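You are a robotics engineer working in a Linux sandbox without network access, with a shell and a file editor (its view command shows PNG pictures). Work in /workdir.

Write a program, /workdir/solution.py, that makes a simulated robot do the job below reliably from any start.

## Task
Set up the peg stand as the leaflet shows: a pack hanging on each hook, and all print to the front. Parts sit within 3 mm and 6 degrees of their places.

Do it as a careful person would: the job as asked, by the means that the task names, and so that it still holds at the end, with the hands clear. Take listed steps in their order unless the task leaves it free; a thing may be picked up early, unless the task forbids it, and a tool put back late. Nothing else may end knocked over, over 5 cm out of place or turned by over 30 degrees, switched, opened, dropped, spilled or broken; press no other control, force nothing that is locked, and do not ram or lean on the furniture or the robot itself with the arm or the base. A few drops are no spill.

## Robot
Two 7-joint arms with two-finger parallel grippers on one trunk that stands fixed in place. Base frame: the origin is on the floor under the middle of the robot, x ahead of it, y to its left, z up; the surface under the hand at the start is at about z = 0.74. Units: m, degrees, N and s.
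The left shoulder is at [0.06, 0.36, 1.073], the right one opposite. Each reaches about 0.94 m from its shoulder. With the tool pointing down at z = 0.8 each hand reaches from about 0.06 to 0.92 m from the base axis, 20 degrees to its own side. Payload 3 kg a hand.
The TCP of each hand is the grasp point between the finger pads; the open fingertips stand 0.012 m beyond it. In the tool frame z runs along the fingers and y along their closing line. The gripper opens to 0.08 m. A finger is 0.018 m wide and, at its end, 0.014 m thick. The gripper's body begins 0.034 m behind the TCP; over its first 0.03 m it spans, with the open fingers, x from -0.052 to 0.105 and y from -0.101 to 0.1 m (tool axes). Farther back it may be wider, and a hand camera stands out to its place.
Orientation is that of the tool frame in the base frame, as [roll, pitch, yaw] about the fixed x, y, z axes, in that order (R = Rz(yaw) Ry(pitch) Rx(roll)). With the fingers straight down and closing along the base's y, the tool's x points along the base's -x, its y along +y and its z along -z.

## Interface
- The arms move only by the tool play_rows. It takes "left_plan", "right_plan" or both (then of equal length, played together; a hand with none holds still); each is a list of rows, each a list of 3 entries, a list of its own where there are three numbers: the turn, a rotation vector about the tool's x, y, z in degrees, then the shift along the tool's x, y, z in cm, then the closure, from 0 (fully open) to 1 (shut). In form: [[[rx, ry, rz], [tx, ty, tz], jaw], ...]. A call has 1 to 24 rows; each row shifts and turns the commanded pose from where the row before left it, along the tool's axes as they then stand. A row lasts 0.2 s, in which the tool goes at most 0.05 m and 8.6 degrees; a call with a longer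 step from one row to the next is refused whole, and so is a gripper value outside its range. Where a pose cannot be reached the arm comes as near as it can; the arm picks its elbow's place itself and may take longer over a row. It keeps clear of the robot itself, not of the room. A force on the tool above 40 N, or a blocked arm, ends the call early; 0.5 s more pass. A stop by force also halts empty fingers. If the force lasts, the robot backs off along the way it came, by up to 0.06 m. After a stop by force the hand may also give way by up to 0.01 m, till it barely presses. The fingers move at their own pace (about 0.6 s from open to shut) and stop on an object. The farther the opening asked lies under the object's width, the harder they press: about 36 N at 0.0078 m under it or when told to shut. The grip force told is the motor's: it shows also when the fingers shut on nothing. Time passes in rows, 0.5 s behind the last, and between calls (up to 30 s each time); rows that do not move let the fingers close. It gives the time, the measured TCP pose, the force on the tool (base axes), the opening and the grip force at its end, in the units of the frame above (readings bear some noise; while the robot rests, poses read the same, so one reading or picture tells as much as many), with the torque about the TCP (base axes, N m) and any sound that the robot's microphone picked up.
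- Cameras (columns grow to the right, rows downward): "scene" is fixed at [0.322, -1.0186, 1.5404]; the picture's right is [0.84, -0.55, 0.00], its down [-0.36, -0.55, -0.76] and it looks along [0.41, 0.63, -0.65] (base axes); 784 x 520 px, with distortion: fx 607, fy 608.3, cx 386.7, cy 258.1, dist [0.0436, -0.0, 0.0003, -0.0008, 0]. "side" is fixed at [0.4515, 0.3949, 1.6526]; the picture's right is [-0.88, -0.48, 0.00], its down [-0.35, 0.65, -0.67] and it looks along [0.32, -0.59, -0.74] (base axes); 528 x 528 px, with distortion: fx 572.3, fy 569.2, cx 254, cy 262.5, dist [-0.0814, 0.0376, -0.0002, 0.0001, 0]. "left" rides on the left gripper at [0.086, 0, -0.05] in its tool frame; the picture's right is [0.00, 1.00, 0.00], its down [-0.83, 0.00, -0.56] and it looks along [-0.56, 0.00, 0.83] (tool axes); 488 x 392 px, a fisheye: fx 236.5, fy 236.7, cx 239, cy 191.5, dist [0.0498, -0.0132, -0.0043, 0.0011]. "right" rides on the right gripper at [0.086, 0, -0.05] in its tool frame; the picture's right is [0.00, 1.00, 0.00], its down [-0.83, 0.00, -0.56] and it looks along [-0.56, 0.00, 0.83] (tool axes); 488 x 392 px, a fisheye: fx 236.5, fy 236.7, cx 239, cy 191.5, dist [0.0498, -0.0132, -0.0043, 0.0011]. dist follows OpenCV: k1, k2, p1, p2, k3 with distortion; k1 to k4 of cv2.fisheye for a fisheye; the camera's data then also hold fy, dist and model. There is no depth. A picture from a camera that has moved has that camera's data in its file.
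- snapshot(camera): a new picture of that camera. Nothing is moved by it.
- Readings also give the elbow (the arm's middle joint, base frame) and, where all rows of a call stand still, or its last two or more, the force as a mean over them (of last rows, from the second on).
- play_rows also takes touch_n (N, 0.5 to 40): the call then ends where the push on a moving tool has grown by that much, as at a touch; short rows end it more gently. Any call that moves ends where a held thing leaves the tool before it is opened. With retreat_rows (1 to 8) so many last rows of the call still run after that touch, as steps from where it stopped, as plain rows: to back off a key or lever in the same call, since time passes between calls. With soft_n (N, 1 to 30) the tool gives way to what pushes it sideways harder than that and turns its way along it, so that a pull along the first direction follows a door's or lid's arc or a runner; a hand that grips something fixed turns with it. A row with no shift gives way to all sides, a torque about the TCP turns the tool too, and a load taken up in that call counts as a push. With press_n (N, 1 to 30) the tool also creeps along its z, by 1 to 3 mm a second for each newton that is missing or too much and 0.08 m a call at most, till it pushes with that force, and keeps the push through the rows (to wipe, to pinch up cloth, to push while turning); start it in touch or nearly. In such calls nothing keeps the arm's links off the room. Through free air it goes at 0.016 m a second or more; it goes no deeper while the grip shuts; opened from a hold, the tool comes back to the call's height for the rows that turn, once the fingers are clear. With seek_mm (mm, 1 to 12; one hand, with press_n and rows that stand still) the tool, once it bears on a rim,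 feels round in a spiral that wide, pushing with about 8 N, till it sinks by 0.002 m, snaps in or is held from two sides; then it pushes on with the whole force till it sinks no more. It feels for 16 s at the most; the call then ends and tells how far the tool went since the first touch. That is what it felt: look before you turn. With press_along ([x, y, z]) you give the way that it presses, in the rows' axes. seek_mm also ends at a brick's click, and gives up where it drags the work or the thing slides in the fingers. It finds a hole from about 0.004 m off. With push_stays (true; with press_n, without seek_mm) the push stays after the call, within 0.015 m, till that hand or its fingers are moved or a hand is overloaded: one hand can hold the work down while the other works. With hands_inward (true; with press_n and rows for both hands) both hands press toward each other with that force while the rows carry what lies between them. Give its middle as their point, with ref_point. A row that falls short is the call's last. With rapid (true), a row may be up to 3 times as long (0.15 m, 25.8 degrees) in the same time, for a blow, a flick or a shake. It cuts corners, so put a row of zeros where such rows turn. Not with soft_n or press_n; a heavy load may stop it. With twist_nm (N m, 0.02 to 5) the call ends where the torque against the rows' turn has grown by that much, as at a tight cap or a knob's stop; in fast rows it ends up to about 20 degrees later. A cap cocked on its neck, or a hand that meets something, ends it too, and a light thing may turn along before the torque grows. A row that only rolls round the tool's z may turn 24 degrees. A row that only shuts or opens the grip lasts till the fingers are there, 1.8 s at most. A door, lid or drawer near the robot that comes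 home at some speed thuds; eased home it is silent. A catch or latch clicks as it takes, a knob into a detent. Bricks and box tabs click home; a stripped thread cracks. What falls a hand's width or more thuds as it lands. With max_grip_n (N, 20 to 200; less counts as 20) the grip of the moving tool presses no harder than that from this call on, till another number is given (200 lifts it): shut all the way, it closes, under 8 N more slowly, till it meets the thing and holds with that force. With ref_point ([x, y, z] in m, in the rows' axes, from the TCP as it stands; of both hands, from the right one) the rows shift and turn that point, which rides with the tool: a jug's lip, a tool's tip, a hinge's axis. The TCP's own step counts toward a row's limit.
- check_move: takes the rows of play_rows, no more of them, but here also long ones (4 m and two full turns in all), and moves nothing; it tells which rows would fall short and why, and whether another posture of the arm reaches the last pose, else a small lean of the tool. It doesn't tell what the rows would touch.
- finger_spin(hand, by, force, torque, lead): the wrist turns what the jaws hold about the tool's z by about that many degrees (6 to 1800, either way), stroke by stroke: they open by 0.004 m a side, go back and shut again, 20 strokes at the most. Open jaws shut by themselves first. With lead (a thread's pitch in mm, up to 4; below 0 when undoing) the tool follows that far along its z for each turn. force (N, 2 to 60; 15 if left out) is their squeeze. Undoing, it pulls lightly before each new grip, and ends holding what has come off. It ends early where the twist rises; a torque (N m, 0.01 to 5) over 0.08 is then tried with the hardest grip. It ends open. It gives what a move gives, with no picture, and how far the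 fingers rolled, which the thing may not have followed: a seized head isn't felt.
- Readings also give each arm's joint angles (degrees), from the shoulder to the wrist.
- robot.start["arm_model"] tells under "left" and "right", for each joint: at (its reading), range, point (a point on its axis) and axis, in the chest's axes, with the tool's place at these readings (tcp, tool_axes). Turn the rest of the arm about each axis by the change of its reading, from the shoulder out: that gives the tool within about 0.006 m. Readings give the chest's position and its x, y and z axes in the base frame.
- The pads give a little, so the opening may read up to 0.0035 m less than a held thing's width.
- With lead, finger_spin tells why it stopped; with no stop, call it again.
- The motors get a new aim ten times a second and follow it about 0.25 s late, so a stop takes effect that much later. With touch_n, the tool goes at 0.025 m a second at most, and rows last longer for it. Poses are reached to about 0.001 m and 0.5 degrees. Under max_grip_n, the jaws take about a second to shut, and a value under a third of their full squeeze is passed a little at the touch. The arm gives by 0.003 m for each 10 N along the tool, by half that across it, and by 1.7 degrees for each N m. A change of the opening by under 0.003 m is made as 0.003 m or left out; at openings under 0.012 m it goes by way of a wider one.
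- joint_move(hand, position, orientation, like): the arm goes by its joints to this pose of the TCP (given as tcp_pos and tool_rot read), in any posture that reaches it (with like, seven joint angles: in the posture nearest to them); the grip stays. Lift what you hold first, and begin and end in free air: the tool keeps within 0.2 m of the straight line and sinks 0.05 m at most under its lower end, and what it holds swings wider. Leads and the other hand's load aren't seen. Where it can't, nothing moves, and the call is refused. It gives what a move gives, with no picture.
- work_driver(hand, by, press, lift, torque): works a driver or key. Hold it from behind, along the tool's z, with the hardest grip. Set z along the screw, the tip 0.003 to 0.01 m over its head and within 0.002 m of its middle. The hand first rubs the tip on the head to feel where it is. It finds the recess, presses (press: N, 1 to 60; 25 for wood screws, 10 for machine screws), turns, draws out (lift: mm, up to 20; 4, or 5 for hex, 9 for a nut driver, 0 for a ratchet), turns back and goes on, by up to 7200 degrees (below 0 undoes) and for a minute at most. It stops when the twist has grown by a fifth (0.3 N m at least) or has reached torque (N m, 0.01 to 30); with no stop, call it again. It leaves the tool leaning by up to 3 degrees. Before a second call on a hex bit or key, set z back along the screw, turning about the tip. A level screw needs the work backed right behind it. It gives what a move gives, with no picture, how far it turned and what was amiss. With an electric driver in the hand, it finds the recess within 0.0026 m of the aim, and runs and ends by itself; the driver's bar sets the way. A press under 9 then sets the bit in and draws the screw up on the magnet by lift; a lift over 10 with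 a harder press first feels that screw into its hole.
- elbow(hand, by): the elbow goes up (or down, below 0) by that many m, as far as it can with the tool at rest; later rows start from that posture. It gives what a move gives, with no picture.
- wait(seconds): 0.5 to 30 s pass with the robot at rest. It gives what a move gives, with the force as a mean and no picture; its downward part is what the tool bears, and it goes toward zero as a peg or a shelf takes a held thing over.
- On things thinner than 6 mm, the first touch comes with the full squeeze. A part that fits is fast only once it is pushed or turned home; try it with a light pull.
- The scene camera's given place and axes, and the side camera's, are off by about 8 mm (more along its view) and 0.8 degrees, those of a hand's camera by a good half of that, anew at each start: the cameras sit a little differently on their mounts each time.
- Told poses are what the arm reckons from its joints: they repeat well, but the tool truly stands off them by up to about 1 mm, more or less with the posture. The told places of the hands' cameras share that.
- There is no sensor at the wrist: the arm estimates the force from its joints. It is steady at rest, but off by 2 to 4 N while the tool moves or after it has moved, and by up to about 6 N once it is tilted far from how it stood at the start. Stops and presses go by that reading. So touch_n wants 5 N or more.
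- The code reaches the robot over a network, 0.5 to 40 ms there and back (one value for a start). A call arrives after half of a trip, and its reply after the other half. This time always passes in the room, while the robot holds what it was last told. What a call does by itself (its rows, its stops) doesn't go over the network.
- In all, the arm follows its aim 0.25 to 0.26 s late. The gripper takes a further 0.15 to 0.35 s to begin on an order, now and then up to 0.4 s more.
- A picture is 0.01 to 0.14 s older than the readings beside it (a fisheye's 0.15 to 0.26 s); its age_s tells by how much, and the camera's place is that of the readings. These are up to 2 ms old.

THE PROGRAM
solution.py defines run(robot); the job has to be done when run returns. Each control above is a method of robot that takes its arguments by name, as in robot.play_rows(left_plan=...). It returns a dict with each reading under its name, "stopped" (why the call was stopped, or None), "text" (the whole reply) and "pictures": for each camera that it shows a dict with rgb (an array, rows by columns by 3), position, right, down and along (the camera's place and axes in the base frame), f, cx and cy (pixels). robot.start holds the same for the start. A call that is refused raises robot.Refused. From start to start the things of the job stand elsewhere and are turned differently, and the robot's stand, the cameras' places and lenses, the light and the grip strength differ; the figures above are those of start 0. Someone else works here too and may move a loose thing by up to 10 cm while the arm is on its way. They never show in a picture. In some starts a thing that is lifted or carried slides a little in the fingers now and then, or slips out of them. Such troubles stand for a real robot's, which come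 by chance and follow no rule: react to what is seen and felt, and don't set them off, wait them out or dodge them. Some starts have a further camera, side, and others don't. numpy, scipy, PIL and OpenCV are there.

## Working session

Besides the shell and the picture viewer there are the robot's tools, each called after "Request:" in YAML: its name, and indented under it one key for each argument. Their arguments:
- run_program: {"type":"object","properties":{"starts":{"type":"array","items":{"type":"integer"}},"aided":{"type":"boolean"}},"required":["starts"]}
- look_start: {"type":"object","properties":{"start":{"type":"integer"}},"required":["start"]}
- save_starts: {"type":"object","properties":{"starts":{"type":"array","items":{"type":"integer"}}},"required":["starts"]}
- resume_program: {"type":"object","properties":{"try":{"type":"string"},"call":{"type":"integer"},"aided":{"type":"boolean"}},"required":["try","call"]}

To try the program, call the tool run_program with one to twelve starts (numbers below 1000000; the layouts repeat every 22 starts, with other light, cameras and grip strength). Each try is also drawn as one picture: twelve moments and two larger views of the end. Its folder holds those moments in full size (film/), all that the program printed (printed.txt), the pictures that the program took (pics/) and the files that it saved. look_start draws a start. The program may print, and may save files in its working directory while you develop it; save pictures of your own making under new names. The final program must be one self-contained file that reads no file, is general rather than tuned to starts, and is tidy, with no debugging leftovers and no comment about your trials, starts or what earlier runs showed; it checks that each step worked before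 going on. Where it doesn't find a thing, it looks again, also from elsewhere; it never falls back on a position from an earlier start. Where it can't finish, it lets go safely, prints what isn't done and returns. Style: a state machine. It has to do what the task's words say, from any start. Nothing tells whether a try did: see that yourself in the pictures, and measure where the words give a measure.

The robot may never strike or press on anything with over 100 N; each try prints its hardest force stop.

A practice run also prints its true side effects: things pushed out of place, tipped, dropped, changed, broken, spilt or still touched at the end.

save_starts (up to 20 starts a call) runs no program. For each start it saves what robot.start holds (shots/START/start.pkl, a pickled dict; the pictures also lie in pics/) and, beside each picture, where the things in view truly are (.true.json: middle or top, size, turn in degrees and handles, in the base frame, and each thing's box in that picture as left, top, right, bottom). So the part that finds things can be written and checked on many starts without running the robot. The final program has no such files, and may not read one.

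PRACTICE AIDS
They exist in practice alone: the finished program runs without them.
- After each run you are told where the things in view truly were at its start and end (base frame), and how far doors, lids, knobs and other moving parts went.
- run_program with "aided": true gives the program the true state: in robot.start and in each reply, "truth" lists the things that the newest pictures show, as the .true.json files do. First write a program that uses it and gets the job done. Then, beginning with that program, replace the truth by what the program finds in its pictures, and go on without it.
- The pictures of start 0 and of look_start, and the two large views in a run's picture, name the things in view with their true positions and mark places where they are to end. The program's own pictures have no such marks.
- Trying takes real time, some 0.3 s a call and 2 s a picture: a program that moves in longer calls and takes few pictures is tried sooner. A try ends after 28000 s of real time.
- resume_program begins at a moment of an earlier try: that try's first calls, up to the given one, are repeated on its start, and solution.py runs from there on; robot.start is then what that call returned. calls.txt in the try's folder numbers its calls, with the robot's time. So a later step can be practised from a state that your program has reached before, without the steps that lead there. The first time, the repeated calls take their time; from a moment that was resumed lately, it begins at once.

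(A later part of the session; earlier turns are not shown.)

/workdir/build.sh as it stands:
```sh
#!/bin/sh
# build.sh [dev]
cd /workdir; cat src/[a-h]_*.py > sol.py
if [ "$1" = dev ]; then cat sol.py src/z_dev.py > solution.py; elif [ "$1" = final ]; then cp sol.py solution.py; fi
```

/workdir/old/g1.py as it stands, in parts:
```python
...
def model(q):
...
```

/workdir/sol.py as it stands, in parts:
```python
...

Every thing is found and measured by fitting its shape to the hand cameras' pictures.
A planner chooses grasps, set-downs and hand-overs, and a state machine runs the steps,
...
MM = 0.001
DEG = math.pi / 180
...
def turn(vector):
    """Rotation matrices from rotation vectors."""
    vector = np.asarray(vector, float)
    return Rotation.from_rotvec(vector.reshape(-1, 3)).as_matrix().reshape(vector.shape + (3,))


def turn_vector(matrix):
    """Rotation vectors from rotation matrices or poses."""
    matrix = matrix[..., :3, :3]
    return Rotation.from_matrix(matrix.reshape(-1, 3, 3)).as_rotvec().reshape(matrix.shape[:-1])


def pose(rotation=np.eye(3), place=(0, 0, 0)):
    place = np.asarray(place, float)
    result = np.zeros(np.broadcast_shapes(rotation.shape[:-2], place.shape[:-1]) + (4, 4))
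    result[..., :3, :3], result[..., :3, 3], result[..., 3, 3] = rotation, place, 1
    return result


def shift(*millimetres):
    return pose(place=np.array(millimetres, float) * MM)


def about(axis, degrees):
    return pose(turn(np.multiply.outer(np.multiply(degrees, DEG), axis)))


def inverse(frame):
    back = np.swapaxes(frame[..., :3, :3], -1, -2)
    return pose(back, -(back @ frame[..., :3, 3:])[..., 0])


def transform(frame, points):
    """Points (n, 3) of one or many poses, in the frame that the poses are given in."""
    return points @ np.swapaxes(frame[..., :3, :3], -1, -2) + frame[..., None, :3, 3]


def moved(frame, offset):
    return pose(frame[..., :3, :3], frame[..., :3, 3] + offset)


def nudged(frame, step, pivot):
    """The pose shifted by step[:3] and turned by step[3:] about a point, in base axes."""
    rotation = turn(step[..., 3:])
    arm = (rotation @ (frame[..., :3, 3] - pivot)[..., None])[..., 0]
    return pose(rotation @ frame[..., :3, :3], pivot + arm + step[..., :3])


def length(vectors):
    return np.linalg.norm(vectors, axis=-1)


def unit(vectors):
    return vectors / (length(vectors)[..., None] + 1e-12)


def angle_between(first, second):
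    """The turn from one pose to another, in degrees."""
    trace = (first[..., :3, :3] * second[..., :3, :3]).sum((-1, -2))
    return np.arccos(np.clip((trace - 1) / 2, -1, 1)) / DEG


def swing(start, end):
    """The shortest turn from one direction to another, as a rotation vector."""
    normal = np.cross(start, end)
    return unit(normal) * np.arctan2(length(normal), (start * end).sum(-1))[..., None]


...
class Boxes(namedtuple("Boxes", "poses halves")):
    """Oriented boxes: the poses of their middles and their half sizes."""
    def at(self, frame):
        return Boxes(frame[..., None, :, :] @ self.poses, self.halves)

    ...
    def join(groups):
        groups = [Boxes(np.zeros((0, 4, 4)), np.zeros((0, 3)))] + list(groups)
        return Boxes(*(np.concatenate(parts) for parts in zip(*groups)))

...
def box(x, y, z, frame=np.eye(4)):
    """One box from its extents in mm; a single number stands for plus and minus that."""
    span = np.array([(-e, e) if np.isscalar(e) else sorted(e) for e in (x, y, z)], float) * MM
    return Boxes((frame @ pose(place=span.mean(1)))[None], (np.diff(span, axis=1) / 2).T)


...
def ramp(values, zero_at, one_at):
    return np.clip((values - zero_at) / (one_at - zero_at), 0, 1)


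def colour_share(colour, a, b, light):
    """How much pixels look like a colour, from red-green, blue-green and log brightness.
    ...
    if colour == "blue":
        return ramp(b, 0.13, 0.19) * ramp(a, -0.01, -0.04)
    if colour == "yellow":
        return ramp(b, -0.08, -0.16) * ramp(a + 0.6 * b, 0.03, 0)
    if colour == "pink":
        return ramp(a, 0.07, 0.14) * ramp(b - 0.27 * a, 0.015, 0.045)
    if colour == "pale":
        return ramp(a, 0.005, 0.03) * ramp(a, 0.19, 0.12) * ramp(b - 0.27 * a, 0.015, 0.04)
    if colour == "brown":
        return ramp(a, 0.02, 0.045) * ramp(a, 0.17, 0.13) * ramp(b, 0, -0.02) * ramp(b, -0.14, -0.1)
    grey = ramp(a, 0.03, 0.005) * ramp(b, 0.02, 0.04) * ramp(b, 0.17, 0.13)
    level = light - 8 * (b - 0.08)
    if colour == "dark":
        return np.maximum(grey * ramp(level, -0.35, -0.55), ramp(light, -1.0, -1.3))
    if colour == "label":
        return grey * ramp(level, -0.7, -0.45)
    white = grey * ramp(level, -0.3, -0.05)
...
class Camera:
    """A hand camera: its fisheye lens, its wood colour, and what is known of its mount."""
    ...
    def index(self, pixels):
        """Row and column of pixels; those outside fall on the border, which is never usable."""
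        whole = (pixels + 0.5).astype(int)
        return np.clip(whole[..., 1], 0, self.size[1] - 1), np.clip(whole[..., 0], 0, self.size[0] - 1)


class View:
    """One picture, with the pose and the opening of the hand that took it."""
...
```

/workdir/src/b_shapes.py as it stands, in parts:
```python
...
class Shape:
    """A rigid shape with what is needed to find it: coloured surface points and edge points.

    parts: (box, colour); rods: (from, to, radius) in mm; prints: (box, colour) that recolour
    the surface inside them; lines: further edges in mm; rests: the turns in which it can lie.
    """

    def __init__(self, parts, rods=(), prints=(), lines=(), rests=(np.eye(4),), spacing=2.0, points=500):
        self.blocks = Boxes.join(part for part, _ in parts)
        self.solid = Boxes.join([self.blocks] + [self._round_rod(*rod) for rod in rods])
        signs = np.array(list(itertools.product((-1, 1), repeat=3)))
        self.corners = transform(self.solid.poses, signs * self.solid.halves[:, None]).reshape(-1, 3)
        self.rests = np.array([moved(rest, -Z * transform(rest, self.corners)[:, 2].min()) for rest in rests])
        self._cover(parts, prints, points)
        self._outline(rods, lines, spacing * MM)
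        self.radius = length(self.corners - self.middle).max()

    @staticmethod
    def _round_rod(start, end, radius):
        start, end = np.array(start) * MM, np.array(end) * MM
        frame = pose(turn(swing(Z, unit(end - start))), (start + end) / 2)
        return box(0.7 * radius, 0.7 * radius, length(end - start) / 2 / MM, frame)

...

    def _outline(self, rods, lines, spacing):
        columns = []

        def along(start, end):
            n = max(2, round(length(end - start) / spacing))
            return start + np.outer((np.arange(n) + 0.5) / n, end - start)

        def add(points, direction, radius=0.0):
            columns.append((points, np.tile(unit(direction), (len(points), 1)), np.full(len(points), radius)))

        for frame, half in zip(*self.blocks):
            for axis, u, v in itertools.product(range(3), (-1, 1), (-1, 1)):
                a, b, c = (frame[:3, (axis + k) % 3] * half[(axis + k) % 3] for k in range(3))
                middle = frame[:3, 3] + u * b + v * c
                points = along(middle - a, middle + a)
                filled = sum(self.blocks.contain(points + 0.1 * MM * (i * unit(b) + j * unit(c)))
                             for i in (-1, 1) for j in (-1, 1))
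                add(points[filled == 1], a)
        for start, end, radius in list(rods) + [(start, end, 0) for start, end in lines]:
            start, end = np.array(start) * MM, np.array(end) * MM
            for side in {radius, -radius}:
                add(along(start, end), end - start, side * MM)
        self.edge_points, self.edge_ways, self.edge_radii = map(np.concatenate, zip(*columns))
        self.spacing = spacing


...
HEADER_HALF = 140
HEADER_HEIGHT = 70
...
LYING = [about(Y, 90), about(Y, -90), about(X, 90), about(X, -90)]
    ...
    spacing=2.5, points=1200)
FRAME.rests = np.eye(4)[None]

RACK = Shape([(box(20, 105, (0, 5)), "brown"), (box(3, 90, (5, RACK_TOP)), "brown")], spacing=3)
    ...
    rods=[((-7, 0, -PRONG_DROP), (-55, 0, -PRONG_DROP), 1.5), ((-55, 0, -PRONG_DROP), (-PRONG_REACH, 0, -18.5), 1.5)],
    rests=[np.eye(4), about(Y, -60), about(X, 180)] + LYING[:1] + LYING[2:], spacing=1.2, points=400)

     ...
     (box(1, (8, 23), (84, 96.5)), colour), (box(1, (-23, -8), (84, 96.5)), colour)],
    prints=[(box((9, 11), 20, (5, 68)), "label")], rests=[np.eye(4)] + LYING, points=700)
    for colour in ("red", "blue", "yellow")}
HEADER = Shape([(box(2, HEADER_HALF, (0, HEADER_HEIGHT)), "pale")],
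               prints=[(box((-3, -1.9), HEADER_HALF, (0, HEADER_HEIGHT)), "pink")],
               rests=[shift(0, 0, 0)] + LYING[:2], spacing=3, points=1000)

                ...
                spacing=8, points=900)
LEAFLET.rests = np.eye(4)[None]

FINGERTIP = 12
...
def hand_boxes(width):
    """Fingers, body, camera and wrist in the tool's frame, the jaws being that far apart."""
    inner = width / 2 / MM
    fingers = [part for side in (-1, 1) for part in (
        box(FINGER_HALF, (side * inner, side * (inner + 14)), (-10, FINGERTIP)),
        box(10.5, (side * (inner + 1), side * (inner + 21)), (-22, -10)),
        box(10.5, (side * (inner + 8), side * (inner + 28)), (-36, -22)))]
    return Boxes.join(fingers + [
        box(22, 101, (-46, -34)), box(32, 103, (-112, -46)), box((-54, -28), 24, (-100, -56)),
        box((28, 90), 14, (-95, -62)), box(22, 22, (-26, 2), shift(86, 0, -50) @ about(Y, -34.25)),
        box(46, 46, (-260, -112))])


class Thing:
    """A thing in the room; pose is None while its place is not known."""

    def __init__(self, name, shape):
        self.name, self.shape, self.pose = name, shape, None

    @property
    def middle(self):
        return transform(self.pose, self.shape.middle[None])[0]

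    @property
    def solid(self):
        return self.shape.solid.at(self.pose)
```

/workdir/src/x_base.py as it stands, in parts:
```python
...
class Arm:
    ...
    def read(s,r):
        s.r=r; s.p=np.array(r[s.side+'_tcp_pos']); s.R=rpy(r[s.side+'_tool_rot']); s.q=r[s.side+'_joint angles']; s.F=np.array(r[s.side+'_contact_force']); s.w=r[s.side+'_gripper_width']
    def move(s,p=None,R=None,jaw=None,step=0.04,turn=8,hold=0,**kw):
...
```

View /workdir/tmp/a.png

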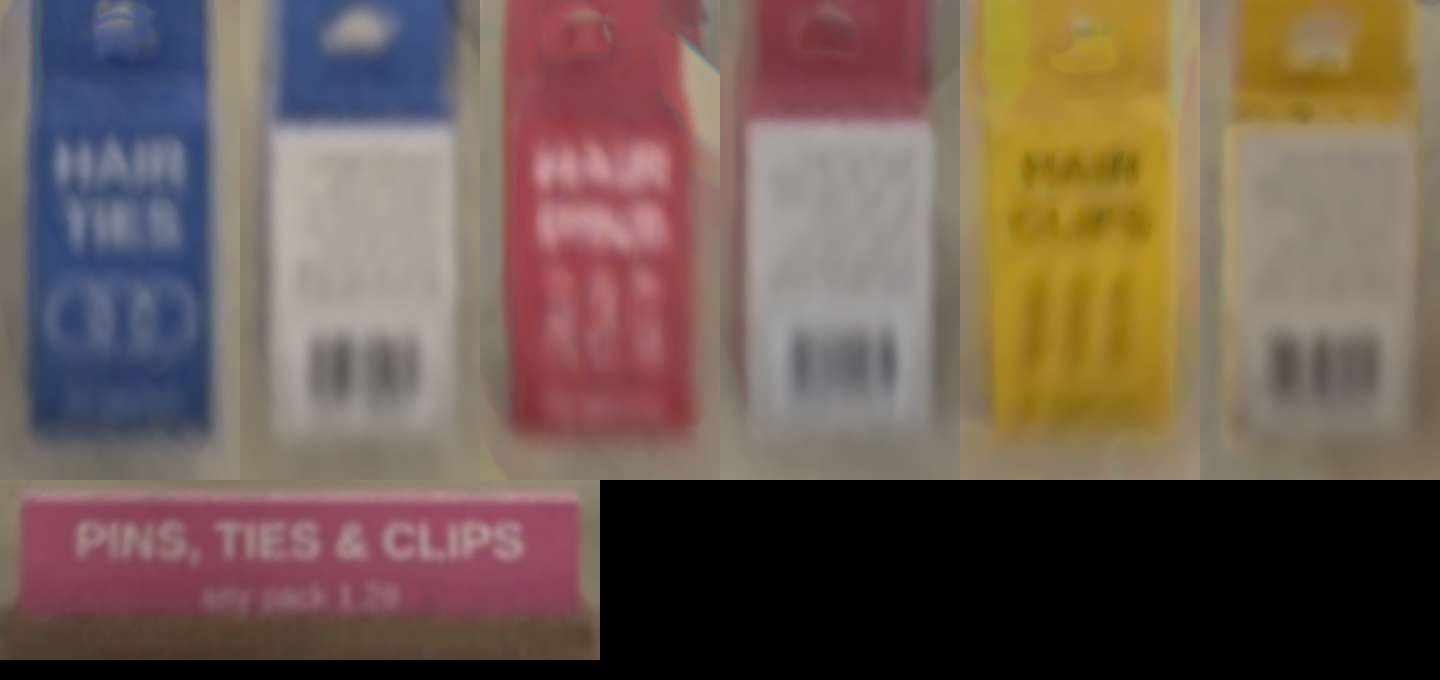

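```bash
cd /workdir; python3 - <<'E'
import re
p='src/b_shapes.py'; s=open(p).read()
s=s.replace('prints=[(box((9, 11), 20, (5, 68)), "label")]','prints=[(box((9.9, 11), 23, (0, 76)), "label")]')
s=s.replace('''prints=[(box((-3, -1.9), HEADER_HALF, (0, HEADER_HEIGHT)), "pink")],
               rests=[shift(0, 0, 0)] + LYING[:2], spacing=3, points=1000)''','''prints=[(box((-3, -1.9), HEADER_HALF, (0, HEADER_HEIGHT)), "pink"),
                       (box((-3, -1.9), 114, (39, 60)), "title")],
               rests=LYING[:2], spacing=3, points=1000)''')
s=s.replace('rests=[np.eye(4), about(Y, -60), about(X, 180)] + LYING[:1] + LYING[2:], spacing=1.2, points=400)','rod_colour="label", rests=[np.eye(4), about(Y, -150), about(Y, 90)] + LYING[2:], spacing=1.2, points=450)')
s=s.replace('''    parts: (box, colour); rods: (from, to, radius) in mm; prints: (box, colour) that recolour
    the surface inside them; lines: further edges in mm; rests: the turns in which it can lie.
    """

    def __init__(self, parts, rods=(), prints=(), lines=(), rests=(np.eye(4),), spacing=2.0, points=500):
        self.blocks = Boxes.join(part for part, _ in parts)
        self.solid = Boxes.join([self.blocks] + [self._round_rod(*rod) for rod in rods])
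''','''    parts: (box, colour); rods: (from, to, radius) in mm; prints: (box, colour) that recolour
    the surface inside them; rests: the turns in which it can stand or lie on a level top.
    """

    def __init__(self, parts, rods=(), rod_colour=None, prints=(), rests=(np.eye(4),), spacing=2.0, points=500):
        self.blocks = Boxes.join(part for part, _ in parts)
        parts = parts + [(self._round_rod(*rod), rod_colour) for rod in rods]
        self.solid = Boxes.join(part for part, _ in parts)
''')
s=s.replace('self._outline(rods, lines, spacing * MM)','self._outline(rods, spacing * MM)').replace('def _outline(self, rods, lines, spacing)','def _outline(self, rods, spacing)')
s=s.replace('for start, end, radius in list(rods) + [(start, end, 0) for start, end in lines]:','for start, end, radius in rods:').replace('for side in {radius, -radius}:','for side in (radius, -radius):')
s=s.replace('FRAME.rests = np.eye(4)[None]\n','').replace('LEAFLET.rests = np.eye(4)[None]\n','')
s=s.replace('self.rests = np.array([moved(rest, -Z * transform(rest, self.corners)[:, 2].min()) for rest in rests])','self.rests = np.array([moved(rest, -Z * min(transform(rest, self.corners)[:, 2].min(), 0)) for rest in rests])')
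s=s.replace('''box(22, 101, (-46, -34)), box(32, 103, (-112, -46)), box((-54, -28), 24, (-100, -56)),''','''box(25, 102, (-46, -33)), box(33, 104, (-112, -46)), box((-55, -28), 24, (-100, -54)),''')
open(p,'w').write(s)
p='src/c_vision.py'; s=open(p).read()
s=s.replace('''    if colour == "brown":''','''    if colour == "title":
        return np.maximum(colour_share("pink", a, b, light), 0.8 * ramp(b - 0.27 * a, 0.02, 0.04) * ramp(a, 0, 0.03))
    if colour == "brown":''')
open(p,'w').write(s)
E
cat > src/d_arm.py <<'E'


# ---------------------------------------------------------------- arms

class Trouble(Exception):
    """A step didn't go as planned."""


DOWN = pose(np.diag([-1.0, 1.0, -1.0]))
FULL_OPENING = 0.08


def tool(place, yaw=0, tilt=0):
    """The hand pointing down, its fingers swung by tilt towards the direction yaw."""
    return moved(about(Z, yaw) @ about(Y, -tilt) @ DOWN, np.array(place, float))


def backed(hand, distance):
    return hand @ pose(place=[0, 0, -distance])


class Kinematics:
    """The arm's joints, for telling beforehand which poses it reaches with ease."""

    def __init__(self, model, chest):
        self.zero, self.limits = np.array(model["at"]) * DEG, np.array(model["range"]) * DEG
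        self.points = transform(chest, np.array(model["point"]))
        self.axes = unit(np.array(model["axis"]) @ chest[:3, :3].T)
        self.hand = chest @ pose(turn(turn_vector(np.array(model["tool_axes"]).T)), model["tcp"])
        self.shoulder = self.points[0]
        self.span = length(self.points[3] - self.shoulder) + length(self.points[5] - self.points[3])
        self.cross = np.cross(np.eye(3), self.axes[:, None])

    def forward(self, joints):
        """The hand's poses, and a point on and the direction of each joint's axis."""
        rotation, place = np.tile(np.eye(3), (len(joints), 1, 1)), np.zeros((len(joints), 3))
        points, axes = [], []
        for angle, point, axis, cross in zip((joints - self.zero).T[..., None, None], self.points, self.axes, self.cross):
            points.append(rotation @ point + place)
            axes.append(rotation @ axis)
            rotation = rotation @ (np.eye(3) + np.sin(angle) * cross + (1 - np.cos(angle)) * cross @ cross)
            place = points[-1] - rotation @ point
        return pose(rotation, place) @ self.hand, np.stack(points, 1), np.stack(axes, 1)

    def may_reach(self, hands):
        return length(hands[..., :3, 3] - 0.207 * hands[..., :3, 2] - self.shoulder) < self.span + 0.09

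    def _first_guess(self, hands):
        wrist = hands[:, :3, 3] - 0.207 * hands[:, :3, 2] - self.shoulder
        joints = np.tile(np.array([0, 15, 0, 100, 0, 65, 0]) * DEG, (len(hands), 1))
        joints[:, 0] = np.arctan2(wrist[:, 1], wrist[:, 0])
        guess, _, axes = self.forward(joints)
        upright = turn(swing(hands[:, :3, 2], guess[:, :3, 2])) @ hands[:, :3, :3]
        joints[:, 6] = (turn_vector(upright @ np.swapaxes(guess[:, :3, :3], 1, 2)) * axes[:, 6]).sum(1)
        return joints

    def solve(self, hands, seeds=None):
        """Joint angles with the elbow up, and how awkward each pose is (infinite: out of reach)."""
        joints = self._first_guess(hands) if seeds is None else seeds.copy()
        freedom = np.array([1, 1, 0.3, 1, 1, 1, 1])
        for k in range(24):
            now, points, axes = self.forward(joints)
            error = np.hstack([hands[:, :3, 3] - now[:, :3, 3], 0.3 * turn_vector(hands @ inverse(now))])
            columns = np.concatenate([np.cross(axes, now[:, None, :3, 3] - points), 0.3 * axes], -1) * freedom[:, None]
            normal = np.swapaxes(columns, 1, 2) @ columns + np.eye(6) * (0.002 if k < 8 else 0.0001)
            step = (columns @ np.linalg.solve(normal, error[..., None]))[..., 0] * freedom
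            joints += step / np.maximum(abs(step).max(1, keepdims=True) / 0.4, 1)
            joints[:, :6] = np.clip(joints[:, :6], self.limits[:6, 0], self.limits[:6, 1])
            joints[:, 3] = np.maximum(joints[:, 3], 28 * DEG)
        if seeds is None:
            joints[:, 6] = (joints[:, 6] - self.limits[6].mean() + math.pi) % (2 * math.pi) + self.limits[6].mean() - math.pi
        spare_reach = self.span - length(points[:, 5] - self.shoulder)
        spare_turn = np.minimum(joints - self.limits[:, 0], self.limits[:, 1] - joints).min(1) / DEG
        strain = (ramp(spare_reach, 0.03, 0) + ramp(spare_turn, 25, 5) + 0.7 * ramp(joints[:, 5] / DEG, 20, 0)
                  + 0.7 * ramp(abs(joints[:, 4]) / DEG, 60, 120))
        return joints, np.where((length(error) < 1.5 * MM) & (spare_reach > 2 * MM) & (spare_turn > 5), strain, np.inf)

    def limbs(self, joints):
        """Boxes round the forearm and the wrist."""
        _, points, axes = self.forward(joints)
        wrist, across = points[:, 5], axes[:, 5]
        offset = points[:, 6] - wrist
        offset = unit(offset - (offset * axes[:, 6]).sum(1, keepdims=True) * axes[:, 6])
        frames = [pose(np.stack([way, across, np.cross(way, across)], -1), wrist + way * ahead)
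                  for way, ahead in ((axes[:, 4], -0.16), (offset, 0.044))]
        return Boxes(np.stack(frames, 1), np.array([[0.21, 0.1, 0.055], [0.09, 0.06, 0.06]]))


class Arm:
    """One arm: its readings, its moves, its camera and what it holds."""

    def __init__(self, robot, side):
        start = robot.start
        self.robot, self.side = robot, side
        self.kinematics = Kinematics(start["arm_model"][side], pose(np.array(start["chest axes"]).T, start["chest position"]))
        self.held, self.grip, self.held_width = None, None, None
        self.camera = None
        self.read(start)
        self.aim, self.closure = self.pose, 0.0

    def read(self, reply):
        rotation = Rotation.from_euler("xyz", reply[self.side + "_tool_rot"], degrees=True).as_matrix()
        self.pose = pose(rotation, reply[self.side + "_tcp_pos"])
        self.joints = np.array(reply[self.side + "_joint angles"]) * DEG
        self.width = reply[self.side + "_gripper_width"]
        self.force = np.array(reply[self.side + "_contact_force"])
        if self.held:
            self.held.pose = self.pose @ self.grip

    @property
    def solid(self):
        limbs = self.kinematics.limbs(self.joints[None])
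        return Boxes.join([hand_boxes(self.width).at(self.pose), Boxes(limbs.poses[0], limbs.halves)])

    def hold(self, thing):
        """Note that the thing, where it is now, rides with this hand."""
        if self.held is not thing:
            self.held_width = self.width
        self.held, self.grip = thing, inverse(self.pose) @ thing.pose

    def carrying(self, thing_poses):
        """The hand's poses that put the held thing at those poses."""
        return thing_poses @ inverse(self.grip)

    def _play(self, rows, **options):
        reply = self.robot.play_rows(**{self.side + "_plan": rows}, **options)
        self.read(reply)
        if reply["stopped"]:
            self.aim = self.pose
        if self.held and ("left the tool" in (reply["stopped"] or "") or self.width < 0.5 * self.held_width):
            thing, self.held = self.held, None
            thing.lose()
            raise Trouble(f"the {thing.name} slipped out of the fingers")
        return reply["stopped"]

    def _rows(self, hands, step, corners):
        rows, last = [], self.aim
        for hand in hands:
            rotation, offset = turn_vector(inverse(last) @ hand), hand[:3, 3] - last[:3, 3]
            count = math.ceil(max(length(offset) / step, length(rotation) / min(8 * DEG, 5 * step), 1e-6))
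            for k in range(count):
                axes = last[:3, :3] @ turn(rotation * k / count)
                rows.append([(rotation / count / DEG).tolist(), (offset @ axes / count * 100).tolist(), self.closure])
            if corners:
                rows.append([[0, 0, 0], [0, 0, 0], self.closure])
            last = hand
        return rows

    def feel(self, hands, step=0.004, touch=8):
        """Go slowly through these poses till a touch; tell whether there was one."""
        rows = self._rows(hands, step, corners=False)
        for first in range(0, len(rows), 24):
            if self._play(rows[first:first + 24], touch_n=touch):
                return True
        self.aim = hands[-1]
        return False

    def push(self, hands, step=0.01, corners=True):
        """Go through these poses, also against a light contact."""
        rows = self._rows(hands, step, corners)
        for first in range(0, len(rows), 24):
            stopped = self._play(rows[first:first + 24])
            if stopped:
                raise Trouble(f"the {self.side} arm was stopped: {stopped}")
        self.aim = hands[-1]

    def move(self, hands, step=0.01, corners=True):
        """Go through these poses in free air, and see that the last one is reached."""
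        goal = hands[-1]
        for _ in range(3):
            self.push(hands, step, corners)
            error = self.pose[:3, 3] - goal[:3, 3]
            if length(error) < 2 * MM and angle_between(self.pose, goal) < 0.8:
                self.aim = nudged(goal, 0.35 * np.r_[error, turn_vector(self.pose @ inverse(goal))], goal[:3, 3])
                return
            self.aim, hands = self.pose, [goal]
            if length(error) > 0.03 or angle_between(self.pose, goal) > 10:
                break
        if length(error) > 4 * MM or angle_between(self.pose, goal) > 2:
            raise Trouble(f"the {self.side} arm fell short of a pose")

    def jaws(self, width, **options):
        self.closure = float(np.clip(1 - width / FULL_OPENING, 0, 1))
        self._play([[[0, 0, 0], [0, 0, 0], self.closure]] * 3, **options)

    def let_go(self, width):
        self.held = None
        self.jaws(width)

    def look(self):
        picture = self.robot.snapshot(camera=self.side)["pictures"][self.side]
        self.camera = self.camera or Camera(picture, self.pose)
        return View(self.camera, picture["rgb"], self.pose, self.width)
E
python3 - <<'E'
p='/workdir/src/b_shapes.py'; s=open(p).read()
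s=s[:s.index('class Thing:')]+'''class Thing:
    """A thing in the room; its pose is None while its place is not known."""

    def __init__(self, name, shape):
        self.name, self.shape = name, shape
        self.pose = self.last_pose = None

    def lose(self):
        if self.pose is not None:
            self.pose, self.last_pose = None, self.pose

    @property
    def middle(self):
        return transform(self.pose, self.shape.middle[None])[0]

    @property
    def solid(self):
        return self.shape.solid.at(self.pose)
'''
open(p,'w').write(s)
E
./build.sh; cat > t_ik.py <<'E'
from tools import *
import sol as S, time
class R: pass
r=R(); r.start=start(0)
for side in ('left','right'):
    A=S.Arm(r,side); K=A.kinematics
    ss=[pickle.load(open(f,'rb')) for f in glob.glob('runs/00[5678]_start1[07]/*.pkl')+glob.glob('runs/008_start22/*.pkl')]; ss=[s for s in ss if isinstance(s,dict) and s.get('side')==side]
    H=np.array([S.pose(s['R'],s['p']) for s in ss]); Q=np.radians([s['q'] for s in ss])
    print('fk',S.length(K.forward(Q)[0][:,:3,3]-H[:,:3,3]).max(),K.span)
    t=time.time(); q,c=K.solve(H); print(time.time()-t,len(H),np.isinf(c).sum(),np.degrees(abs(q-Q)).mean(0),np.degrees(abs(q-Q)).max(0))
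    for i in np.nonzero(np.isinf(c))[0][:5]: print(np.degrees(Q[i]),np.degrees(q[i]),H[i,:3,3])
    t=time.time(); K.solve(np.tile(H,(50,1,1))); print(len(H)*50,time.time()-t)
E
python3 t_ik.py
```

```text
fk 0.0011776213487813324 0.7193957343438293
0.010402917861938477 33 0 [10.14  1.18 16.86  0.5  13.99  1.77  4.88] [22.32  2.65 25.49  0.97 20.75  3.29  9.54]
1650 0.17426133155822754
fk 0.0016594910508285596 0.7194245069657201
0.010513544082641602 49 2 [15.76  3.36 17.62  1.63 19.37  4.59 11.45] [ 73.76  44.47  75.78   8.25 113.91  10.25  76.22]
[ 5.2 65.4  4.2 23.1 16.1 89.1 97.2] [ 6.02 60.8   0.95 31.35 19.19 85.69 95.58] [ 0.85 -0.2   1.03]
[   3.    48.9   17.6   30.6   -6.1  124.2 -160.6] [   8.88   47.9     0.21   31.25    5.79  123.93 -164.2 ] [ 0.7  -0.24  1.15]
2450 0.19982075691223145
```

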